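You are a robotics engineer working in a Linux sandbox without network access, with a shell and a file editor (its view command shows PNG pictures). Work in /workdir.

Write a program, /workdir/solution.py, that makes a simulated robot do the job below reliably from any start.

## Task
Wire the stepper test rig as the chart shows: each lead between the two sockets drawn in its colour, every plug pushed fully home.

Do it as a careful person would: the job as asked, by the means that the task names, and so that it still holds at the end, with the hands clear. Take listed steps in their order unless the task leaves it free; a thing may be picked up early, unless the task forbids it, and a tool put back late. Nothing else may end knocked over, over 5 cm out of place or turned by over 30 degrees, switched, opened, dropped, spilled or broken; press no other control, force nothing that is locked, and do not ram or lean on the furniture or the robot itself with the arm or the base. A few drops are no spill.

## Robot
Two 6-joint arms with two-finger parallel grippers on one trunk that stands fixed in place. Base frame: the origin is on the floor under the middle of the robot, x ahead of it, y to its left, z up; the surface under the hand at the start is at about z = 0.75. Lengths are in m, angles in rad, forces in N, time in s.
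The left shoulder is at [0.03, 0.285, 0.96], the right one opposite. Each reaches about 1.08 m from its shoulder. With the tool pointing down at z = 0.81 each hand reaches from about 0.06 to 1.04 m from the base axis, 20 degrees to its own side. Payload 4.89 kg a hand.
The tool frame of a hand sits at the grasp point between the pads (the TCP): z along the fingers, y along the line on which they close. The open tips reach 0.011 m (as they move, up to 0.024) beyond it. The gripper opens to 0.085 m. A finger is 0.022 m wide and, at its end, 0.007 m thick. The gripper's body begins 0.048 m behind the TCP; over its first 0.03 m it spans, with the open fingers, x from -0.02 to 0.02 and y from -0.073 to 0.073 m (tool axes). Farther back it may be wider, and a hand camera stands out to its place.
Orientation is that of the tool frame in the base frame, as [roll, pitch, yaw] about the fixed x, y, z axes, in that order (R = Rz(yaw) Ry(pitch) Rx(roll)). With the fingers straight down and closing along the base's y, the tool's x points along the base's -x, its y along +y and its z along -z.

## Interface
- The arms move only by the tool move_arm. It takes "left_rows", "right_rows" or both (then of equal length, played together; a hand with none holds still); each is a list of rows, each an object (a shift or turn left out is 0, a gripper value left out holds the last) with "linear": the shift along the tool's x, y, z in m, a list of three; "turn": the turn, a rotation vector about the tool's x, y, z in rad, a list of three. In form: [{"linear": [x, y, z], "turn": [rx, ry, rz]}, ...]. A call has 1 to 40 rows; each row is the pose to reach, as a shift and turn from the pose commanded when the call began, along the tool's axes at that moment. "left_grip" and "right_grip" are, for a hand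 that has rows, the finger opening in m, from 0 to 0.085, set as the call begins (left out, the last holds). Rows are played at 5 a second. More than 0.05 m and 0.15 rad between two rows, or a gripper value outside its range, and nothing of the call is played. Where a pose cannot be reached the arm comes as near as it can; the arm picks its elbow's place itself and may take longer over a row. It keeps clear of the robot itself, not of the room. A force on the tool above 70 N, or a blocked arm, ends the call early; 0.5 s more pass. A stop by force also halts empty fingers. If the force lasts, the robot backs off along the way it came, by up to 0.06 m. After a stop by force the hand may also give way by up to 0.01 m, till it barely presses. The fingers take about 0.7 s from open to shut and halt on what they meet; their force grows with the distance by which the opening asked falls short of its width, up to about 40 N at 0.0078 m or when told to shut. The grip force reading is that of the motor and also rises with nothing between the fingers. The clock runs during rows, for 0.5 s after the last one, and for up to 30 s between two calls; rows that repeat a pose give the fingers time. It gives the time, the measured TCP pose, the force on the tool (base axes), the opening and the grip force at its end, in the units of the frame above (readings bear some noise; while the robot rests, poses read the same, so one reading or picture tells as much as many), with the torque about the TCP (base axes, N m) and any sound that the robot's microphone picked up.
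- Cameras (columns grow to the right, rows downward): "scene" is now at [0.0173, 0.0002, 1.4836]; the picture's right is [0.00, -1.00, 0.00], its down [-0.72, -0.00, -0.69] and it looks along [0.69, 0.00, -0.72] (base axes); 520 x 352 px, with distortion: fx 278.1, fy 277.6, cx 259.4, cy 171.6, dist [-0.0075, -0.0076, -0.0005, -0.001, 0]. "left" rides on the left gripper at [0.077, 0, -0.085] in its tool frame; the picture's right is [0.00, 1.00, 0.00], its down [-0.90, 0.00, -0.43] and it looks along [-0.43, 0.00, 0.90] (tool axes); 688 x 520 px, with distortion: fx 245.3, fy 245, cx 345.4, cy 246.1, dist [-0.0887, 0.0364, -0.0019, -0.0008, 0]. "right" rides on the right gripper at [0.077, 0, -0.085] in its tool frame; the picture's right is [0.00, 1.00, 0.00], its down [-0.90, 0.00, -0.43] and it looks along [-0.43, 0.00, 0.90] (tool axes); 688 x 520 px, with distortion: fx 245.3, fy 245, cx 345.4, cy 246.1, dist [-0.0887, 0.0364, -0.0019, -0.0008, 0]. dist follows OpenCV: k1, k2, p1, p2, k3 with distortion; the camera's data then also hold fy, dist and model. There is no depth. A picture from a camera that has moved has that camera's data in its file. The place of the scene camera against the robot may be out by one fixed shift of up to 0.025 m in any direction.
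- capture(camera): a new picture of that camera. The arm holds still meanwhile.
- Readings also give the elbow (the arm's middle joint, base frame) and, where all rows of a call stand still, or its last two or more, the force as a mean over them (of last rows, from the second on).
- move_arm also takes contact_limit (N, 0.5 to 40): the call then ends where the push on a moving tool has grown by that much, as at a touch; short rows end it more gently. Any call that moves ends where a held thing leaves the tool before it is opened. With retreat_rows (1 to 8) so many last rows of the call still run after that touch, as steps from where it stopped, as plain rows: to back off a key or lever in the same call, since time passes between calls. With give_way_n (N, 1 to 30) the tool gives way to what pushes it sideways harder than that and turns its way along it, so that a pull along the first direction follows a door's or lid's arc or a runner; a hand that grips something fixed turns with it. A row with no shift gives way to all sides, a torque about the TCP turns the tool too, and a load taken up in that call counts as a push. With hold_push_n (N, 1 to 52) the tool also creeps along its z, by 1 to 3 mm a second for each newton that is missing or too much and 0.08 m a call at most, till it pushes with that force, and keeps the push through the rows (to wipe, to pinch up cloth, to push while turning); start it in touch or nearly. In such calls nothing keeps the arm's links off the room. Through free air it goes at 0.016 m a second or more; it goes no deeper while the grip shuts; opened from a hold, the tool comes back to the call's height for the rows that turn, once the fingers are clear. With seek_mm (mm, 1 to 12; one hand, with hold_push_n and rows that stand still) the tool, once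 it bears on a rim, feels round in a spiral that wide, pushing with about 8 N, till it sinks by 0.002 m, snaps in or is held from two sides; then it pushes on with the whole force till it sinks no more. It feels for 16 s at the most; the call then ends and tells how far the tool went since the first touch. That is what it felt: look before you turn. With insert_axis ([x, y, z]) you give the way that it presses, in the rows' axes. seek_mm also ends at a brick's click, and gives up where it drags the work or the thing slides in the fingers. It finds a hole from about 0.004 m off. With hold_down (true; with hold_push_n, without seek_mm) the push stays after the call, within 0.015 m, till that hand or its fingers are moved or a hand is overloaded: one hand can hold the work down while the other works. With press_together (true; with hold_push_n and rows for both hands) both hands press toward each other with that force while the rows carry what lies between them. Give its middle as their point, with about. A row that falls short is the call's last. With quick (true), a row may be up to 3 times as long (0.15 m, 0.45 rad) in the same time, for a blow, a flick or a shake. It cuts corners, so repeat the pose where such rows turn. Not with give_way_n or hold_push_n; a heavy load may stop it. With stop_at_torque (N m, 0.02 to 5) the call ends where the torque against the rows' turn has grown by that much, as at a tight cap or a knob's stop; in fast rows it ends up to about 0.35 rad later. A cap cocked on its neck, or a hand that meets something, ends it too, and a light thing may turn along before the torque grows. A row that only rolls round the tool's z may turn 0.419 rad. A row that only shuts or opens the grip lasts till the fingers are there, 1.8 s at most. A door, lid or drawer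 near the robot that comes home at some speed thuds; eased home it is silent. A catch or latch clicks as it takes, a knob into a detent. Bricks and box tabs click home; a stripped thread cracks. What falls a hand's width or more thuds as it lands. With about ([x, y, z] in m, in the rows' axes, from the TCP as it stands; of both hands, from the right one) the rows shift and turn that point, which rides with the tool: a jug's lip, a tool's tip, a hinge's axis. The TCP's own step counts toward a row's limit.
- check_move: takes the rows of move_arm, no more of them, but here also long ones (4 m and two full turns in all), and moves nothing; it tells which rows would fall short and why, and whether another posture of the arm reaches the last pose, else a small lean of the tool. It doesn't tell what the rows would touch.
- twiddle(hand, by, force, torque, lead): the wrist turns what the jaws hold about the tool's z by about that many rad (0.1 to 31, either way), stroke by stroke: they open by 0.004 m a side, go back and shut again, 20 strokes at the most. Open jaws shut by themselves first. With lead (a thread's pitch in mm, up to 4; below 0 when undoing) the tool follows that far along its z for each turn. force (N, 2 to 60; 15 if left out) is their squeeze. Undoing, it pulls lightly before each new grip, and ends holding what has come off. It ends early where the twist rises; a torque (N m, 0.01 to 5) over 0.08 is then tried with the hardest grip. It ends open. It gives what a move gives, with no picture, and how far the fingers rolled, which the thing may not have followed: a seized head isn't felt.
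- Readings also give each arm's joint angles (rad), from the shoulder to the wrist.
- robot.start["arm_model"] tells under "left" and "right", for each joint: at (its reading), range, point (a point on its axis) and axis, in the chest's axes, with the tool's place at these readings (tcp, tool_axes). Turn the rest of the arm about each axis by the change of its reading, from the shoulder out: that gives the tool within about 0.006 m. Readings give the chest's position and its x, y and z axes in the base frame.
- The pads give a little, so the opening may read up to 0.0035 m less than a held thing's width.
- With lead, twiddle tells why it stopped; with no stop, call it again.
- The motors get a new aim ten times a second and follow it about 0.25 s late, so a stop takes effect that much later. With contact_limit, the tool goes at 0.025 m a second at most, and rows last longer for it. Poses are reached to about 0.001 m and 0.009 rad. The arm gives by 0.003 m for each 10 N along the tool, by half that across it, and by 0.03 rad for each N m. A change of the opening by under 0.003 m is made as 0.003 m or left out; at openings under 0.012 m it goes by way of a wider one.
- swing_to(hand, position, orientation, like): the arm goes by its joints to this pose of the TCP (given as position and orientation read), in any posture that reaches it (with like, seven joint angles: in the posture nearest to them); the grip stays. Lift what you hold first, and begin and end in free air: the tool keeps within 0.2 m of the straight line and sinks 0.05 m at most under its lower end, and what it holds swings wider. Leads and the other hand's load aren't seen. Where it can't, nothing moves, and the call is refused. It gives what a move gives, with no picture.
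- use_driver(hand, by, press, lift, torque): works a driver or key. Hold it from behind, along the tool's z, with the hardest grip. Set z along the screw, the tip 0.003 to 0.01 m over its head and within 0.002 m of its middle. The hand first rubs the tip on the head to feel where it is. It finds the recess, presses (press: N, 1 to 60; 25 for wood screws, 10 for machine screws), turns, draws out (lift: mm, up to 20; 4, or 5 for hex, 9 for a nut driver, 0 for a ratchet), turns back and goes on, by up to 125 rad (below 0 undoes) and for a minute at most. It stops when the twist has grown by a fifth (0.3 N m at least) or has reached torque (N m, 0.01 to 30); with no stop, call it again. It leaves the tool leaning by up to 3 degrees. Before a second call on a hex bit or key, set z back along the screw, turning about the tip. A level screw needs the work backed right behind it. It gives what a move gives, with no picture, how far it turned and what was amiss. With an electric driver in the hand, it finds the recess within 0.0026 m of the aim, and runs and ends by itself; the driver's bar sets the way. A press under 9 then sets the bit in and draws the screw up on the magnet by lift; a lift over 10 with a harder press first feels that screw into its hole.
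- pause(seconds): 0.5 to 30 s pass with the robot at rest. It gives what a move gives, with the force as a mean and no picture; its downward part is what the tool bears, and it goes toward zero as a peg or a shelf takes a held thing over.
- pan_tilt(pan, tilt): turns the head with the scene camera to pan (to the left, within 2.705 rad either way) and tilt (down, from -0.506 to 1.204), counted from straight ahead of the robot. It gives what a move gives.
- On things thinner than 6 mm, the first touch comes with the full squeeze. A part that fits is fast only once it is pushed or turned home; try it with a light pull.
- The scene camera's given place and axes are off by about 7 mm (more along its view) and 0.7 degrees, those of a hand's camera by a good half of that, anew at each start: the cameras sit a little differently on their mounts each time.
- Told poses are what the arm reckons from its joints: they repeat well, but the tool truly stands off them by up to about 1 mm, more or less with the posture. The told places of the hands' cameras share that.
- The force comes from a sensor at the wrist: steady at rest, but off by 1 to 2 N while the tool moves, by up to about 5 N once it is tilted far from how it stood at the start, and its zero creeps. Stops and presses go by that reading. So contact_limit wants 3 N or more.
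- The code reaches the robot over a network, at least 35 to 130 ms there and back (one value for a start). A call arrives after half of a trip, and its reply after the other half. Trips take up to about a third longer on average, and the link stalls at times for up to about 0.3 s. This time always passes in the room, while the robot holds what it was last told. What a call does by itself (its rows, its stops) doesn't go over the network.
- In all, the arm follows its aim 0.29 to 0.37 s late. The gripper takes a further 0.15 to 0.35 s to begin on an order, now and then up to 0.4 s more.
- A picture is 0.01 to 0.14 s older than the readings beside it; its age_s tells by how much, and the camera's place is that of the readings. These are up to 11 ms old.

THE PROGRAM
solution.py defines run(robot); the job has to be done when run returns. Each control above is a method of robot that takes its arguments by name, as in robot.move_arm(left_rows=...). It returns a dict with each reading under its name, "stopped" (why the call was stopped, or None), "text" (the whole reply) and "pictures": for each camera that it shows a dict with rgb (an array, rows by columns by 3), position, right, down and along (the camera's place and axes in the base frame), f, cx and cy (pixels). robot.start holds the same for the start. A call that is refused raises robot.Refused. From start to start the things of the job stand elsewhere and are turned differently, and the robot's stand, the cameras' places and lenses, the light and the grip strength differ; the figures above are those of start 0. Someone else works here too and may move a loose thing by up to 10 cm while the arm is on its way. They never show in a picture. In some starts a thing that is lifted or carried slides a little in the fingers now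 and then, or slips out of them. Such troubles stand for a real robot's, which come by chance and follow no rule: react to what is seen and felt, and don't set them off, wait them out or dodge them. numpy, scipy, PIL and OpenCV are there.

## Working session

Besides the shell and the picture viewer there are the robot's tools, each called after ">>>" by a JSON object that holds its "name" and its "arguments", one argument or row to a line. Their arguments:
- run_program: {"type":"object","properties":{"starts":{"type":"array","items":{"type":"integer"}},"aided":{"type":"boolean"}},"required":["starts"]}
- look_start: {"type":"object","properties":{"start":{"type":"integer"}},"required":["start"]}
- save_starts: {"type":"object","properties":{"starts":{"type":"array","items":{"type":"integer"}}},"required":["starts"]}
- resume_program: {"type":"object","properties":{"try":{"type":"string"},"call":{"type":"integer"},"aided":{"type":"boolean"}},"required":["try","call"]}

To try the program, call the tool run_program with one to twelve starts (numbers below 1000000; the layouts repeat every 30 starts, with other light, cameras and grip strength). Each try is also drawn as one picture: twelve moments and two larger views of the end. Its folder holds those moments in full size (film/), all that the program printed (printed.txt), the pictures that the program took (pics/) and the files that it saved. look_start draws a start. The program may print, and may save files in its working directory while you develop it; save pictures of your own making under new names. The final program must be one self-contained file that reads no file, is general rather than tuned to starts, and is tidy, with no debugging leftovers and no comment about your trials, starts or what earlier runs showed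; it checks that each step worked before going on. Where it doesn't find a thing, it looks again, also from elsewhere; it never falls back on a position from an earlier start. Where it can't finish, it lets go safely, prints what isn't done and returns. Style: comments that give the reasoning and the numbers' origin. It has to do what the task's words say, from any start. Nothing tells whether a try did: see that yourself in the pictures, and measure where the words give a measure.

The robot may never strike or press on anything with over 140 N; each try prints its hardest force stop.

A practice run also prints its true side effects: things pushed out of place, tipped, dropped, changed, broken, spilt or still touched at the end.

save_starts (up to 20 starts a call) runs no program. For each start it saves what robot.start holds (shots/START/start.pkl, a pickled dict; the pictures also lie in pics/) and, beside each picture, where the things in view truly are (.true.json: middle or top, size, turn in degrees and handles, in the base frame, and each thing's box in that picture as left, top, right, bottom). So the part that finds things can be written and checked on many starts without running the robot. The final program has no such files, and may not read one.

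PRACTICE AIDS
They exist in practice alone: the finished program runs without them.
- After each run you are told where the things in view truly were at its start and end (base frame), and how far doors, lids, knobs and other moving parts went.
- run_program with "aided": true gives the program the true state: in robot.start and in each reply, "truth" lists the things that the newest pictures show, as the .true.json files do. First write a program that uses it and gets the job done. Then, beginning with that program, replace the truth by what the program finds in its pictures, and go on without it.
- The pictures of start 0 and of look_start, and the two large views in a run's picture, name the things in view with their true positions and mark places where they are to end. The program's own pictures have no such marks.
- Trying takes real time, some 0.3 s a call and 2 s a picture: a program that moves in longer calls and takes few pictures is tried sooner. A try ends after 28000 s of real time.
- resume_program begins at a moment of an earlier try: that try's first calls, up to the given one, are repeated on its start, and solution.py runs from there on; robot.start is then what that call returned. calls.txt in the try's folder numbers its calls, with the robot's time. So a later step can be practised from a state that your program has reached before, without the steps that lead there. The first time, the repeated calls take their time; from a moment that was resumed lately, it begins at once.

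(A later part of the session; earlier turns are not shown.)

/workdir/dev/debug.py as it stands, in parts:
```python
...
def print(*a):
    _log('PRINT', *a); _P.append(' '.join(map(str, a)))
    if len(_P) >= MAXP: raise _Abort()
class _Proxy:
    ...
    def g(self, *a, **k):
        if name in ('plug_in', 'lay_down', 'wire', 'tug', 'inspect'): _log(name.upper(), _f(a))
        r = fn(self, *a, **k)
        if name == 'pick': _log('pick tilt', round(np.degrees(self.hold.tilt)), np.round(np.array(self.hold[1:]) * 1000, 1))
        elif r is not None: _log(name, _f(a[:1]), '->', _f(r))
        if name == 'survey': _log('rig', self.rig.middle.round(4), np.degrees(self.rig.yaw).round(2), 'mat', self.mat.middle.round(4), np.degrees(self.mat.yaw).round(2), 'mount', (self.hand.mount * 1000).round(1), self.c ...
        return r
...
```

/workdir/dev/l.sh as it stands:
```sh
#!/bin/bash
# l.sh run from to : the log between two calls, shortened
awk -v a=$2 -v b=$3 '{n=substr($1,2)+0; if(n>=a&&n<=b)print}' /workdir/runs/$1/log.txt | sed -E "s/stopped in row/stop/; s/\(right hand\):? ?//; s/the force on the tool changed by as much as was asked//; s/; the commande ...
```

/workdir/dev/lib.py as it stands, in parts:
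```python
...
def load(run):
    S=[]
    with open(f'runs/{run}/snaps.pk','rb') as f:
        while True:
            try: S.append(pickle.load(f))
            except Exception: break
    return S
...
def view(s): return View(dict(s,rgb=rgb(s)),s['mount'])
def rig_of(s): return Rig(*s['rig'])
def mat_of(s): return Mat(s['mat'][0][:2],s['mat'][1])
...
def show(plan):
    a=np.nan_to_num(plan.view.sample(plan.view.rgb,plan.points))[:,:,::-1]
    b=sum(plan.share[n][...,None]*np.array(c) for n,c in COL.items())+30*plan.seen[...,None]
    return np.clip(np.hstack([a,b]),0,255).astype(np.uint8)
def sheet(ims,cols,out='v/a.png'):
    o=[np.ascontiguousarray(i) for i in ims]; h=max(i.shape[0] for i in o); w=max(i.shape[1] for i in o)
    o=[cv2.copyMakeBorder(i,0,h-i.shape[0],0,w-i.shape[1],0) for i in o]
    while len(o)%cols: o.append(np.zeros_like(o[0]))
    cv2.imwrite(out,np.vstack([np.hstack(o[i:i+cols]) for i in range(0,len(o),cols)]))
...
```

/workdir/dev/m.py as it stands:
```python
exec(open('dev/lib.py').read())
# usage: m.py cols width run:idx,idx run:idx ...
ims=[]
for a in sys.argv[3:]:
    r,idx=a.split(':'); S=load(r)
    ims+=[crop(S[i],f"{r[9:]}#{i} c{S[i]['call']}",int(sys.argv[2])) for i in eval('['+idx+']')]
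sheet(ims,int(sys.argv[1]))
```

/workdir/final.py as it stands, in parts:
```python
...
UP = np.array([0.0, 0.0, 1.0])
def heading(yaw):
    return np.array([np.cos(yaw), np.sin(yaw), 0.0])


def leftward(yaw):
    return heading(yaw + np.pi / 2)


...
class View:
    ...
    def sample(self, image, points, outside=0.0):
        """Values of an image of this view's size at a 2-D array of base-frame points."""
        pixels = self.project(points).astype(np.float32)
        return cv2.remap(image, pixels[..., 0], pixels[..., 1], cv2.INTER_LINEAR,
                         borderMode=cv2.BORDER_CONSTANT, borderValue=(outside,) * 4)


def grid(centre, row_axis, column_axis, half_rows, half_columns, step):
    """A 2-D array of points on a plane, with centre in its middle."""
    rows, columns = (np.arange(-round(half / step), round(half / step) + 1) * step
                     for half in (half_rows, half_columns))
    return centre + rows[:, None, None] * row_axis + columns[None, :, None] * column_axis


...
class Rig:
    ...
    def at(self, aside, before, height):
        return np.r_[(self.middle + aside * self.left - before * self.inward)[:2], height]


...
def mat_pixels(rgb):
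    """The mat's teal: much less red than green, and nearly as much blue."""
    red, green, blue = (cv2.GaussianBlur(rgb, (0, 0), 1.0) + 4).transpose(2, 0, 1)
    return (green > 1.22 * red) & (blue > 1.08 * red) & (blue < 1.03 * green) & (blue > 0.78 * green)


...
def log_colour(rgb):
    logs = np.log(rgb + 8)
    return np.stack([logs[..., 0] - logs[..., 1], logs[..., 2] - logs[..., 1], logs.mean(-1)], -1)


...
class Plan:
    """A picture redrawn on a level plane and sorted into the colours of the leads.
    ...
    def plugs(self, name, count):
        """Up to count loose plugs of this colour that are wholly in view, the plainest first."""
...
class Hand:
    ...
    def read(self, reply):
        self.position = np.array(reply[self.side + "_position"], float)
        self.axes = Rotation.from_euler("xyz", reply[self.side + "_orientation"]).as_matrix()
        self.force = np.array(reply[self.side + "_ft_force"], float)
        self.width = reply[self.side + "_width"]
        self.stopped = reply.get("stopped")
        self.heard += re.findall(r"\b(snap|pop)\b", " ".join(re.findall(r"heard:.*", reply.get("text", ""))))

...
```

View /workdir/v/a.png

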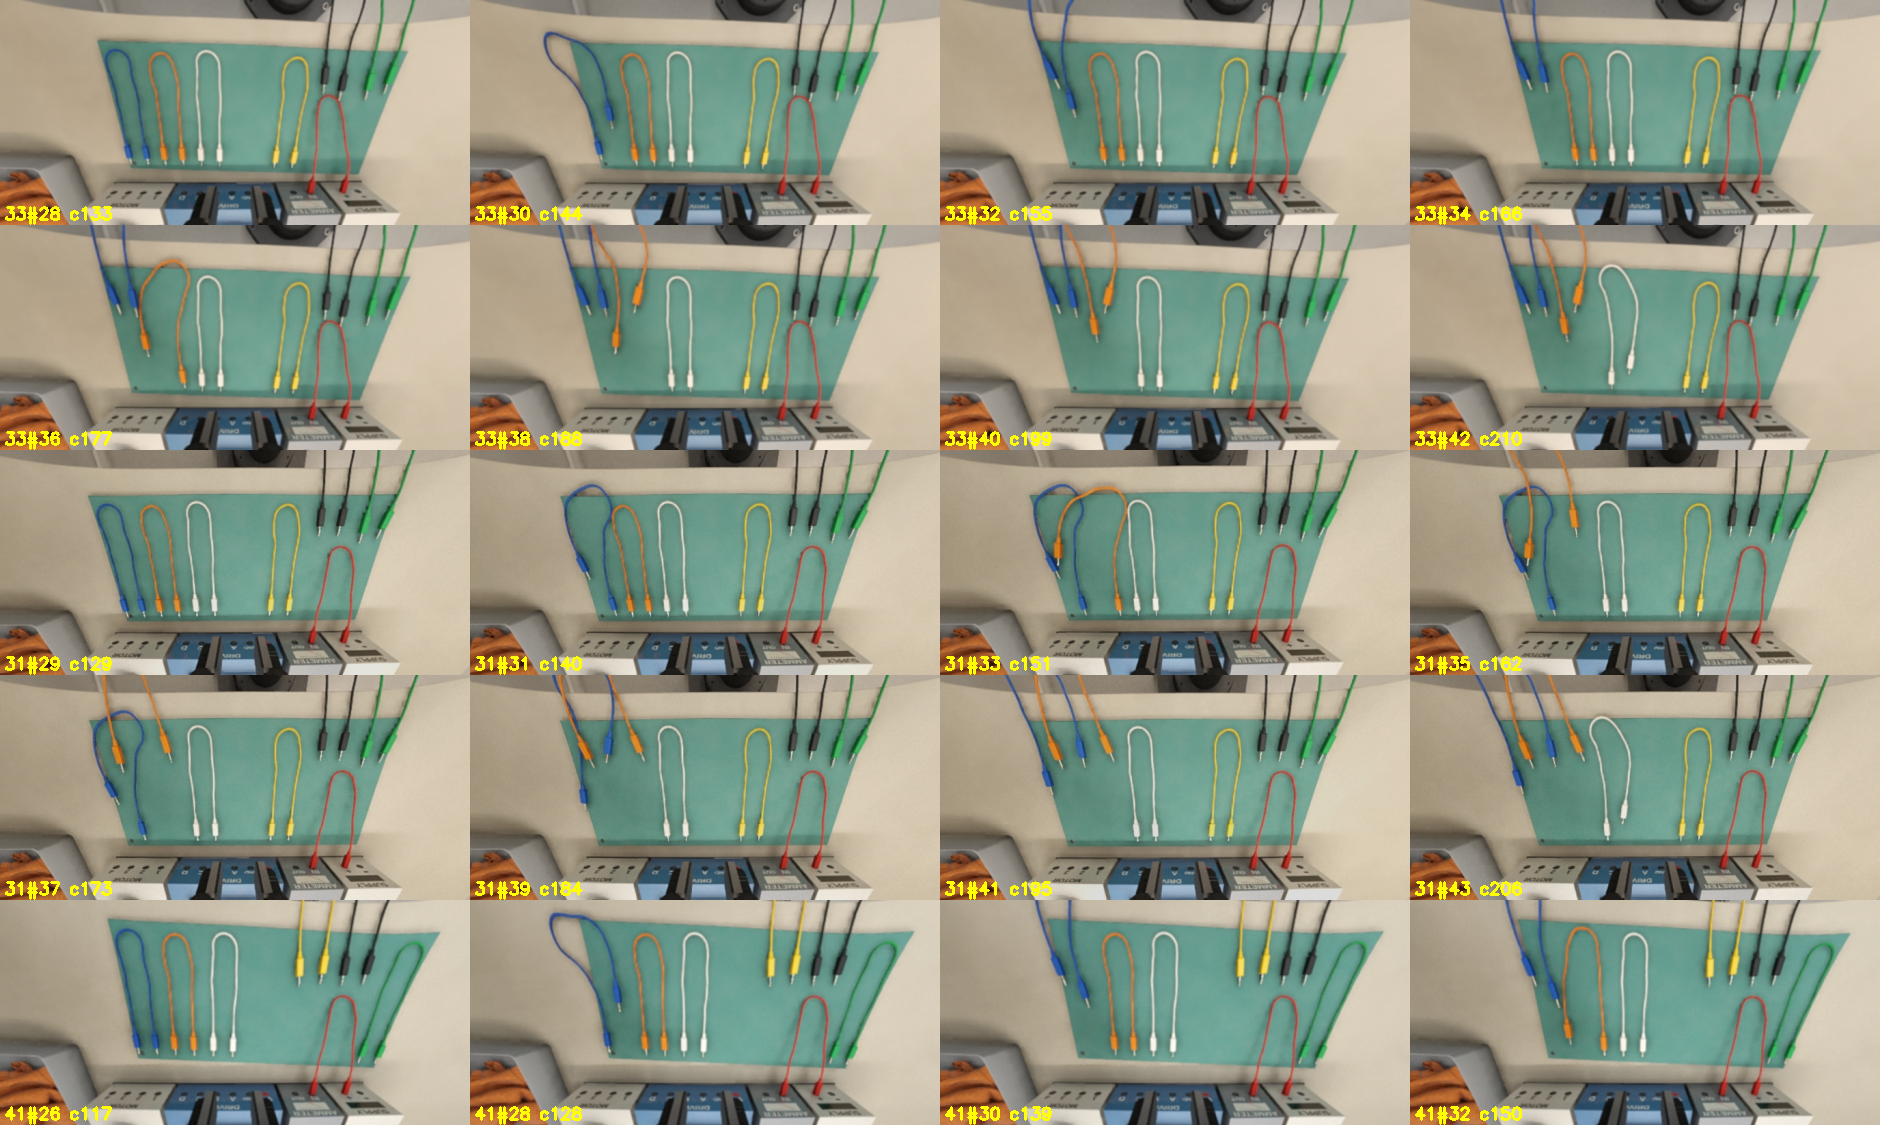

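```bash
cd /workdir && cat > dev/t14.py <<'E'
exec(open('dev/lib.py').read())
ims=[]
for a in sys.argv[1:]:
    r,i=a.split(':'); s=load(r)[int(i)]; rig=rig_of(s); mat=mat_of(s)
    plan=Plan(view(s),rig,mat,rig.at(0,0.19,0.76),0.15,0.32,0.001)
    im=show(plan).astype(np.float32); w=im.shape[1]//2; im[:,:w]*=min(2.5,200/np.percentile(im[:,:w],98)); ims.append(cv2.resize(np.clip(im,0,255).astype(np.uint8),None,fx=1.4,fy=1.4))
sheet(ims,1)
E
python3 dev/t14.py 012_start33:34 012_start31:29 012_start41:30; cat > dev/t15.py <<'E'
exec(open('dev/lib.py').read())
for r in sorted(glob.glob('runs/012*')+glob.glob('runs/009*')):
    r=r[5:]; S=[]
    with open(f'runs/{r}/snaps.pk','rb') as f:
        for _ in range(10): S.append(pickle.load(f))
    s=S[9]; v=view(s); rig=rig_of(s); mat=mat_of(s); soft=cv2.GaussianBlur(v.rgb,(0,0),0.7); ref=log_colour(np.median(soft[mat_pixels(v.rgb)],0)); o=[]
    plan=Plan(v,rig,mat,rig.at(0,0.19,0.76),0.15,0.34,0.001)
    for c in ('red','orange','yellow'):
        p=plan.plugs(c,2)[0]; col=log_colour(v.sample(soft,grid(p.middle+0.005*UP,heading(p.yaw),leftward(p.yaw),0.008,0.002,0.001)))-ref
        pts=grid(p.middle-0.09*heading(p.yaw)-0.003*UP,heading(p.yaw),leftward(p.yaw),0.03,0.012,0.0005); cc=log_colour(v.sample(soft,pts))-ref
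        k=(cc[...,0]-cc[...,1]).argmax(1); cord=cc[np.arange(len(k)),k]
        o.append('%s %.2f: %.2f %.2f / %.2f %.2f'%(c[:3],p.score,*np.median(col,(0,1))[:2],*np.median(cord,0)[:2]))
    print(r[9:].rjust(3),' | '.join(o),np.exp(ref[:2]).round(2),round(float(np.exp(ref[2]))))
E
python3 dev/t15.py
```

```text
  0 red 0.87: 1.37 -0.02 / 0.90 -0.01 | ora 0.74: 0.91 -1.14 / 0.75 -0.39 | yel 0.80: 0.52 -1.08 / 0.46 -0.54 [0.65 0.96] 124
  1 red 0.85: 1.27 0.00 / 0.95 -0.00 | ora 0.73: 0.93 -1.09 / 0.75 -0.40 | yel 0.83: 0.53 -0.98 / 0.45 -0.56 [0.62 0.97] 127
  3 red 0.86: 1.18 -0.04 / 0.98 -0.03 | ora 0.64: 0.86 -1.11 / 0.73 -0.47 | yel 0.85: 0.48 -0.77 / 0.42 -0.60 [0.69 0.92] 126
  4 red 0.89: 1.39 -0.03 / 1.10 -0.02 | ora 0.82: 0.96 -1.22 / 0.80 -0.49 | yel 0.81: 0.54 -1.18 / 0.47 -0.63 [0.66 0.91] 97
  5 red 0.87: 1.29 -0.05 / 0.92 -0.03 | ora 0.72: 0.89 -1.09 / 0.73 -0.42 | yel 0.82: 0.46 -0.84 / 0.42 -0.53 [0.72 0.86] 130
  6 red 0.86: 1.08 0.01 / 1.08 -0.03 | ora 0.72: 0.80 -1.12 / 0.78 -0.61 | yel 0.89: 0.44 -0.53 / 0.43 -0.64 [0.67 0.96] 140
 31 red 0.85: 1.11 -0.00 / 0.88 -0.02 | ora 0.61: 0.82 -1.10 / 0.67 -0.40 | yel 0.85: 0.42 -0.57 / 0.39 -0.49 [0.71 0.9 ] 143Traceback (most recent call last):
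  File "/workdir/dev/t15.py", line 6, in <module>
    s=S[9]; v=view(s); rig=rig_of(s); mat=mat_of(s); soft=cv2.GaussianBlur(v.rgb,(0,0),0.7); ref=log_colour(np.median(soft[mat_pixels(v.rgb)],0)); o=[]
                           ~~~~~~^^^
  File "<string>", line 13, in rig_of
TypeError: __main__.Rig() argument after * must be an iterable, not NoneType
```

View /workdir/v/a.png

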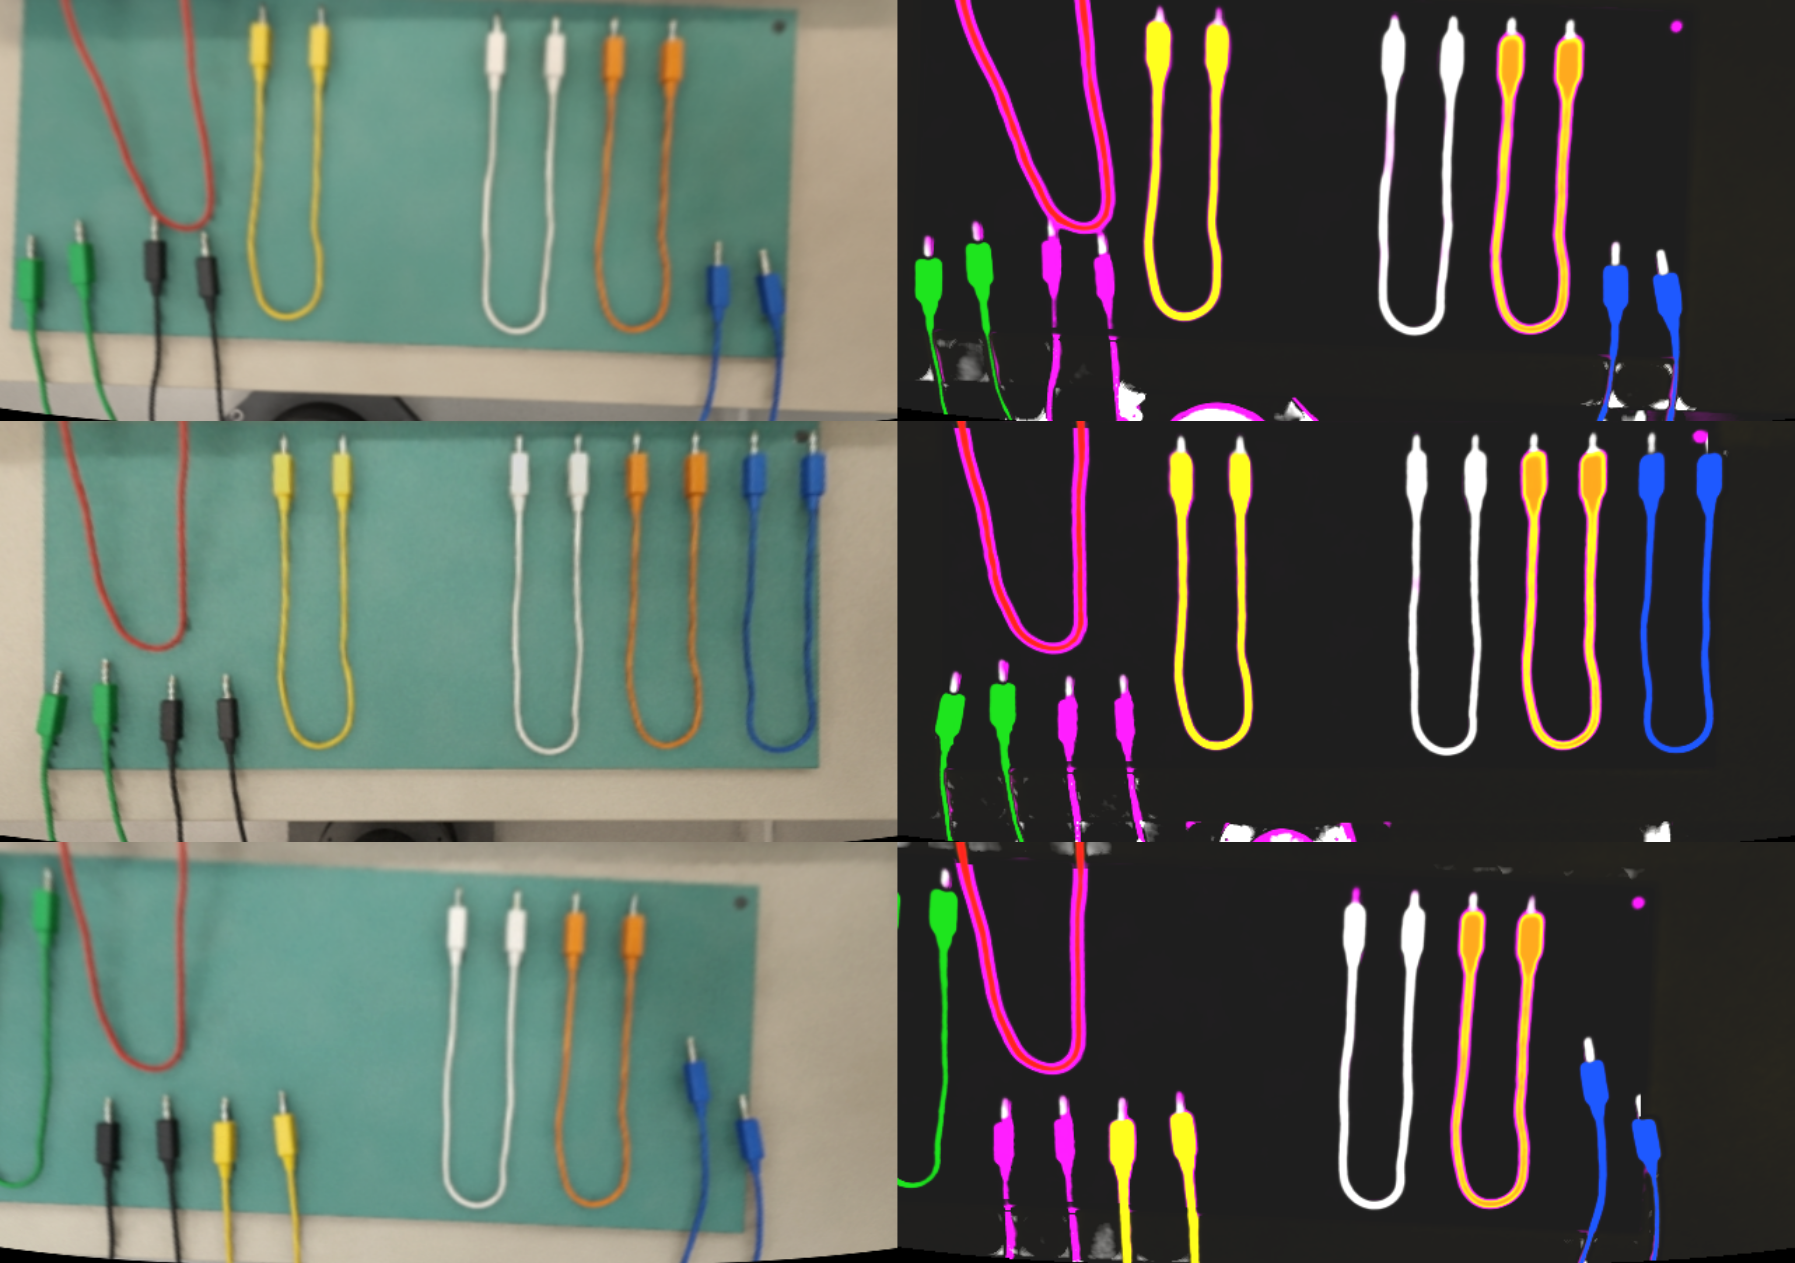

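```bash
cd /workdir && dev/l.sh 012_start33 452 455; dev/l.sh 012_start33 460 462; dev/l.sh 012_start49 295 297; dev/l.sh 012_start49 303 305; echo; dev/l.sh 012_start52 254 270; echo; dev/l.sh 012_start43 375 386;  dev/l.sh 012_start43 433 437; grep -h "pic\|survey" runs/012_start32/log.txt | head -16 | cut -c1-60 | tr '\n' ' '; python3 dev/m.py 4 470 012_start49:55,58,60,61 012_start43:66,67,68,71 012_start43:73,75,77,78 012_start43:81,93,95,97 012_start52:48,49,50 012_start31:77
```

```text
c452   pic 83
c453 2 {g: 0.026} u262.4 d235.9 z802.6 F [0.  0.1 0.1] w25.9 g0 
c454 1 {cl: 6} u262.1 d235.8 z786.4 F [0.3 0.1 1.8] w25.9 g0 stop 1 
c454 PRINT green lead: something lies under the fingers
c455 1 {g: 0.026} u262.2 d235.8 z786.4 F [0.3 0.1 1.1] w25.9 g0 
c460   pic 85
c461 2 {g: 0.026} u262.5 d235.7 z803.2 F [0.2 0.  0. ] w25.9 g0 
c462 1 {cl: 6} u262.4 d235.8 z786.5 F [ 0.  -0.1  1.6] w25.9 g0 stop 1 
c462 PRINT green lead: something lies under the fingers
c295   pic 55
c296 2 {g: 0.026} u110.8 d246.3 z803.4 F [-1.4 -0.5  0.6] w26.0 g0 
c297 1 {cl: 6} u110.6 d246.0 z786.5 F [-1.3 -1.2  1.7] w26.0 g0 stop 1 
c297 PRINT black lead: something lies under the fingers
c303   pic 57
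c304 2 {g: 0.026} u111.2 d245.6 z802.4 F [-1.3 -0.6  1. ] w26.0 g0 
c305 1 {cl: 6} u110.7 d245.7 z786.3 F [-1.  -0.6  2.1] w26.0 g1 stop 1 
c305 PRINT black lead: something lies under the fingers

c254   pic 49
c255 2 {g: 0.026} u-138.3 d190.8 z802.9 F [-0.3  0.   1.5] w26.0 g0 
c256 1 {cl: 6} u-137.1 d191.1 z783.0 F [-0.1  0.9  1.4] w26.0 g0 
c257 1 {g: 0.0} u-137.0 d191.1 z783.2 F [0.  0.9 1.4] w12.0 g29 
c257 pick tilt 15 [ 7. 21.]
c257 PLUG_IN (11,[u-15 d254])
c258 17  u-212.2 d49.7 z821.5 F [-0.3  0.6  1.7] w12.0 g28 
c259 1  u-211.1 d45.6 z820.7 F [-0.5  0.3  1.7] w12.0 g28 
c260 5 {cl: 9} u-211.4 d38.5 z820.7 F [-2.5  0.6  0.9] w12.0 g28 stop 5 
c261 2 {hold_push: 11, seek_mm: 5} u-210.7 d32.9 z824.0 F [-1.7 -1.4  0.2] w12.0 g28 stop 2 it sank and bears again, or is held from two sides
c262 2  u-210.5 d49.3 z824.4 F [0.2 0.5 1.3] w12.0 g28 
c262 LAY_DOWN ([u-201 d135])
c263 7  u-200.7 d142.2 z794.4 F [0.1 0.4 1.5] w12.0 g28 
c264 1 {cl: 6} u-200.7 d142.3 z783.4 F [-0.5  0.6  1.7] w12.0 g28 
c265 1 {g: 0.026} u-200.8 d142.4 z783.3 F [-0.5  0.4  1.8] w26.0 g0 
c266 3  u-200.5 d160.1 z850.6 F [-0.2  0.5  1.1] w26.0 g0 
c266 PRINT yellow lead: the plug did not snap into MOTOR 2
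c267 1 {g: 0.026} u-200.5 d160.0 z850.6 F [-0.2  0.3  1. ] w26.0 g0 
c268 3  u-201.1 d178.0 z919.2 F [-0.1  0.7  1. ] w26.0 g0 
c269 6 {g: 0.026} u0.8 d134.6 z1025.1 F [-0.7  0.3  0.1] w26.0 g0 
c270   pic 50
c270 loose_plugs (yellow) -> (([u-3 d242],76deg,0.80),([u-201 d135],4deg,0.80))
c270 next_move (yellow) -> (yellow,([u-3 d242],76deg,0.80),8,[u-201 d135])

c375   pic 67
c376 2 {g: 0.026} u-301.9 d244.6 z803.3 F [-0.7 -1.1  1.1] w26.0 g0 
c377 1 {cl: 6} u-300.6 d245.3 z783.2 F [-1.1 -0.5  1.1] w26.0 g0 
c378 1 {g: 0.0} u-300.7 d245.4 z783.4 F [-1.2 -0.3  2. ] w12.0 g31 
c378 pick tilt 10 [ 7.  21.2]
c378 PLUG_IN (10,[u-106 d254])
c379 15  u-172.9 d50.0 z821.6 F [-0.9 -0.5  1.1] w12.3 g31 
c380 1  u-173.2 d45.4 z820.1 F [-1.1 -0.6  0.6] w12.3 g32 
c381 5 {cl: 9} u-173.6 d35.4 z820.1 F [-1.  -0.2  1.1] w12.0 g32 stop 5 
c382 2 {hold_push: 11, seek_mm: 5} u-175.1 d29.1 z823.1 F [-2.6 -0.1  0.5] w12.0 g32 stop 2 it sank and bears again, or is held from two sides
c383 1 {g: 0.019} u-175.1 d29.1 z823.1 F [-1.  -0.4  0.5] w18.8 g0 
c384 1  u-175.4 d29.2 z821.1 F [-1.1  0.   0.4] w18.8 g0 
c385 1 {g: 0.0} u-175.4 d29.2 z821.1 F [-1.3  0.   0.5] w0.0 g26 
c385 PRINT blue lead: the plug is not in the fingers
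c386 1 {g: 0.026} u-175.3 d29.2 z821.1 F [-1.4  0.   0.9] w26.0 g0 
c433   pic 78
c434 16 {g: 0.019} u-74.5 d86.0 z795.3 F [ 0.2  0.1 -0.5] w19.3 g0 
c435 1 {cl: 6} u-74.4 d85.6 z783.5 F [-0.5  0.5  1.8] w19.3 g0 stop 1 
c436 1  u-74.2 d85.6 z784.7 F [-0.7  0.8  0. ] w19.3 g0 
c437 1 {g: 0.0} u-74.1 d85.7 z784.9 F [-0.6  1.   0.2] w0.8 g31 
c437 PRINT blue lead: the blue cord is not in the fingers
c3 t6   pic 0 c5 t9   pic 1 c7 t12   pic 2 c9 t14   pic 3 c11 t16   pic 4 c13 t18   pic 5 c15 t21   pic 6 c17 t24   pic 7 c19 t26   pic 8 c21 t30   pic 9 c23 t32   pic 10 c25 t34   pic 11 c27 t36   pic 12 c29 t39   pic 13 c31 t41   pic 14 c33 t42   pic 15 
```

View /workdir/v/a.png

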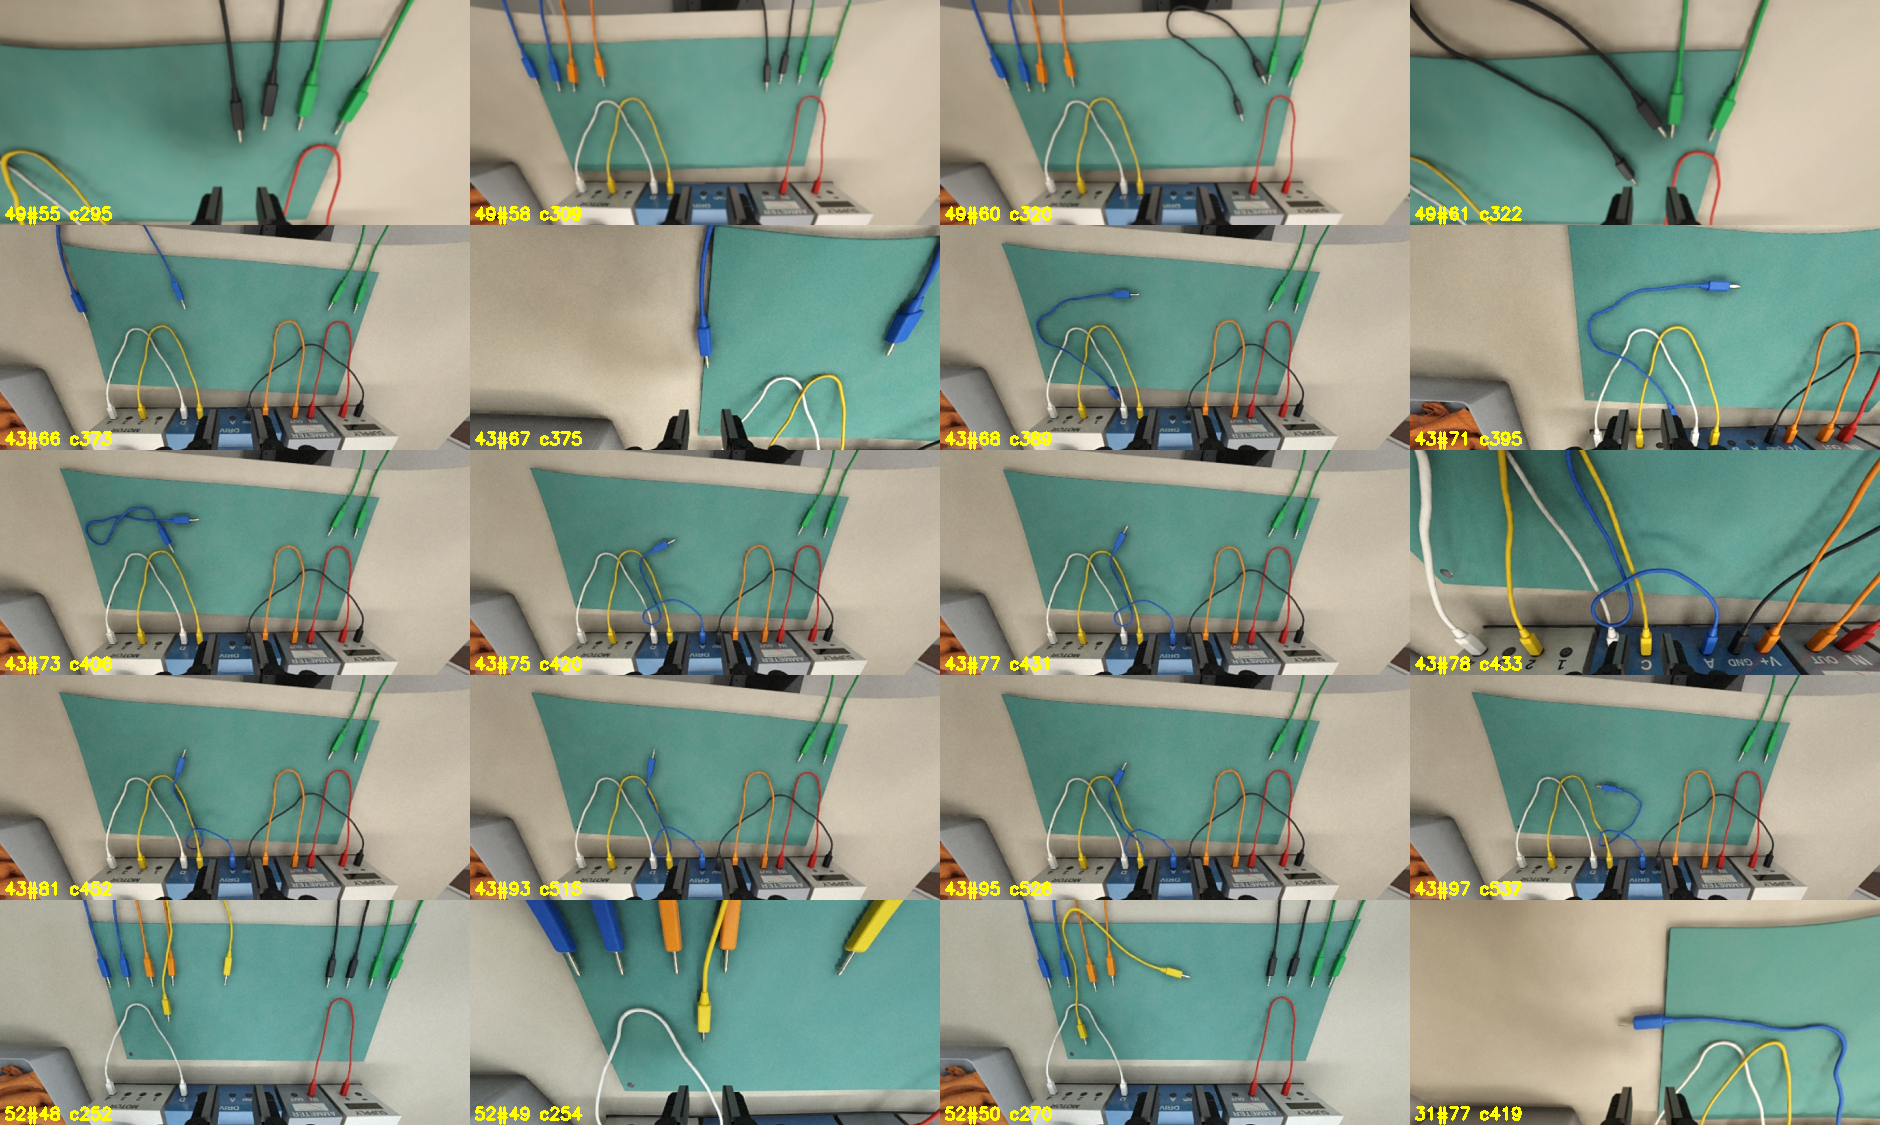

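```bash
cd /workdir && cat > dev/ins2.py <<'E'
import re,sys,glob
# per insertion that was not plain: the calls' (du, depth, dz, force)
tot=0
for r in sys.argv[1:]:
    L=open(f'{r}/log.txt').read().split('\n'); n=0; out=[]
    for i,l in enumerate(L):
        if 'PLUG_IN' not in l: continue
        n+=1; tot+=1; seq=[]; u0=None
        for m in L[i+2:]:
            if '  . move' not in m or "0.026" in m: break
            u,d,z=map(float,re.search(r'u(-?[\d.]+) d(-?[\d.]+) z([\d.]+)',m).groups()); g=re.search(r' g(\d+)',m).group(1); w=re.search(r' w([\d.]+)',m).group(1)
            if u0 is None: u0,z0=u,z; continue
            k='S' if 'seek' in m else 'p' if 'contact' in m else 'G' if "gri': 0.0}" in m else None
            if k=='G': seq.append('G' if float(w)>5 else 'LOST')
            elif k: seq.append(k+('%.0f'%(39.5-d))+('(%+.1f,%+.1f)'%(u-u0,z-z0) if k=='S' else '')+('!' if 'snap' in m else ''))
        if len(seq)>2 or not any('!' in s for s in seq): out.append(f'[{n}] '+' '.join(seq))
    print(r[14:],'g'+g,n,' '.join(out))
print(tot)
E
python3 dev/ins2.py runs/012_*; grep -h -A9 INSPECT runs/012_start52/log.txt | cut -c1-140;  grep -h "seated" runs/012*/log.txt | awk '{print $NF}' | sort | uniq -c; grep -c pop runs/012*/log.txt
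```

```text
31 g40 14 [5] p2 S9(+0.2,+1.5) G p14 G p19! [7] p4 S14(-1.5,+1.3) G p19! [11] p2 S12(+0.1,+1.3) G p17! [12] p3 S12(+0.4,+2.6) G p21!
32 g32 14 [1] p2 S13(-1.3,+1.0) G p20! [4] p4 S15(-1.5,+1.8) G p20! [5] p3 S13(+0.0,+2.3) G p15 G p20! [8] p2 S12(+2.2,+2.0) G p17 G p19!
33 g30 14 [1] p0 S13(-3.0,+1.1) G p18! [5] p2 S12(-0.6,+1.7) G p17! [10] p0 S11(+0.0,+0.8) G p17!
34 g28 14 [4] p0 S12(+0.2,+1.7) G p17! [8] p1 S12(-0.7,+2.2) G p18! [12] p0 S12(+0.5,+1.6) G p17!
35 g37 14 [4] p3 S13(+0.6,+1.5) G p19! [6] p2 S13(+0.2,+1.2) G p19! [8] p2 S12(-0.8,+0.8) G p18! [11] p2 S13(+0.3,+1.7) G p18! [12] p2 S12(-0.5,+2.3) G p18!
41 g27 8 [3] p2 S14(+0.4,+1.5) G p19! [6] p10 p12 G p17!
43 g32 15 [3] p9 p12 G p17! [4] p0 S12(-0.3,+2.1) G p17! [6] p2 S12(+0.5,+1.4) G p18! [11] p4 S10(-1.9,+3.0) LOST [13] p4 S16(-0.4,+1.6) G p20!
47 g44 14 [8] p1 S12(-1.7,+1.9) G p17! [11] p4 S14(+0.3,+0.6) G p19!
49 g25 14 [1] p0 S9(-0.5,+1.9) G p13 G p18! [8] p1 S11(-0.8,+1.5) G p17!
50 g41 14 [1] p0 S11(+2.4,+1.6) G p17! [2] p8 p15 G p20! [3] p1 S13(-0.5,+1.5) G p18! [5] p4 S14(-1.5,+1.7) G p20! [6] p-0 S11(+0.2,+1.7) G p17! [7] p0 S12(-1.0,+1.3) G p17! [8] p12 p14 G p22! [13] p-0 S12(-0.7,+1.5) G p17!
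52 g28 15 [1] p1 S12(-0.3,+2.0) G p18! [3] p2 S14(+1.7,+1.4) G p19! [5] p1 S7(+0.4,+3.3) [7] p2 S11(-1.0,+1.0) G p13 G p18! [10] p1 S12(+0.3,+1.4) G p18! [15] p6 S17(+0.4,+1.1) G p22!
54 g24 14 [2] p11 p15 G p20! [3] p2 S13(+0.6,+2.4) G p18! [5] p8 p12 G p17! [6] p0 S11(+0.7,+1.3) G p17! [8] p0 S11(-0.1,+1.3) G p17! [12] p0 S11(-0.7,+0.5) G p17!
164
c547 t884 INSPECT ()
c548 t886   . move 4 {'right_gri': 0.026} u-0.0 d135.0 z1026.6 F [0.3 0.8 0.3] w26.0 g0 
c549 t886   pic 92
c550 t888   . move 9 {'right_gri': 0.026} u285.7 d24.3 z841.3 F [0.1 1.4 2.2] w26.0 g0 
c551 t890   . move 1 {'contact_l': 6} u285.6 d24.2 z821.0 F [0.  1.2 1.9] w26.0 g0 
c552 t891   . move 1 {'right_gri': 0.0} u284.7 d24.4 z820.5 F [-0.7 -1.5  1.8] w12.0 g28 
c553 t892   . move 2 {'contact_l': 19} u284.7 d24.1 z820.9 F [-17.4  -2.7   5.6] w12.0 g29 
c554 t893   . move 1  u284.7 d24.3 z820.6 F [-1.3 -1.9  1.6] w12.0 g28 
c555 t895   . move 1 {'right_gri': 0.026} u285.8 d24.1 z820.7 F [0.2 1.  1.8] w26.0 g0 
c556 t896   . move 3  u285.3 d42.9 z888.4 F [0.2 1.1 1.4] w26.0 g0 
    154 True
runs/012_start31/log.txt:0
runs/012_start32/log.txt:0
runs/012_start33/log.txt:0
runs/012_start34/log.txt:0
runs/012_start35/log.txt:0
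runs/012_start41/log.txt:0
runs/012_start43/log.txt:0
runs/012_start47/log.txt:0
runs/012_start49/log.txt:0
runs/012_start50/log.txt:0
runs/012_start52/log.txt:0
runs/012_start54/log.txt:0
```

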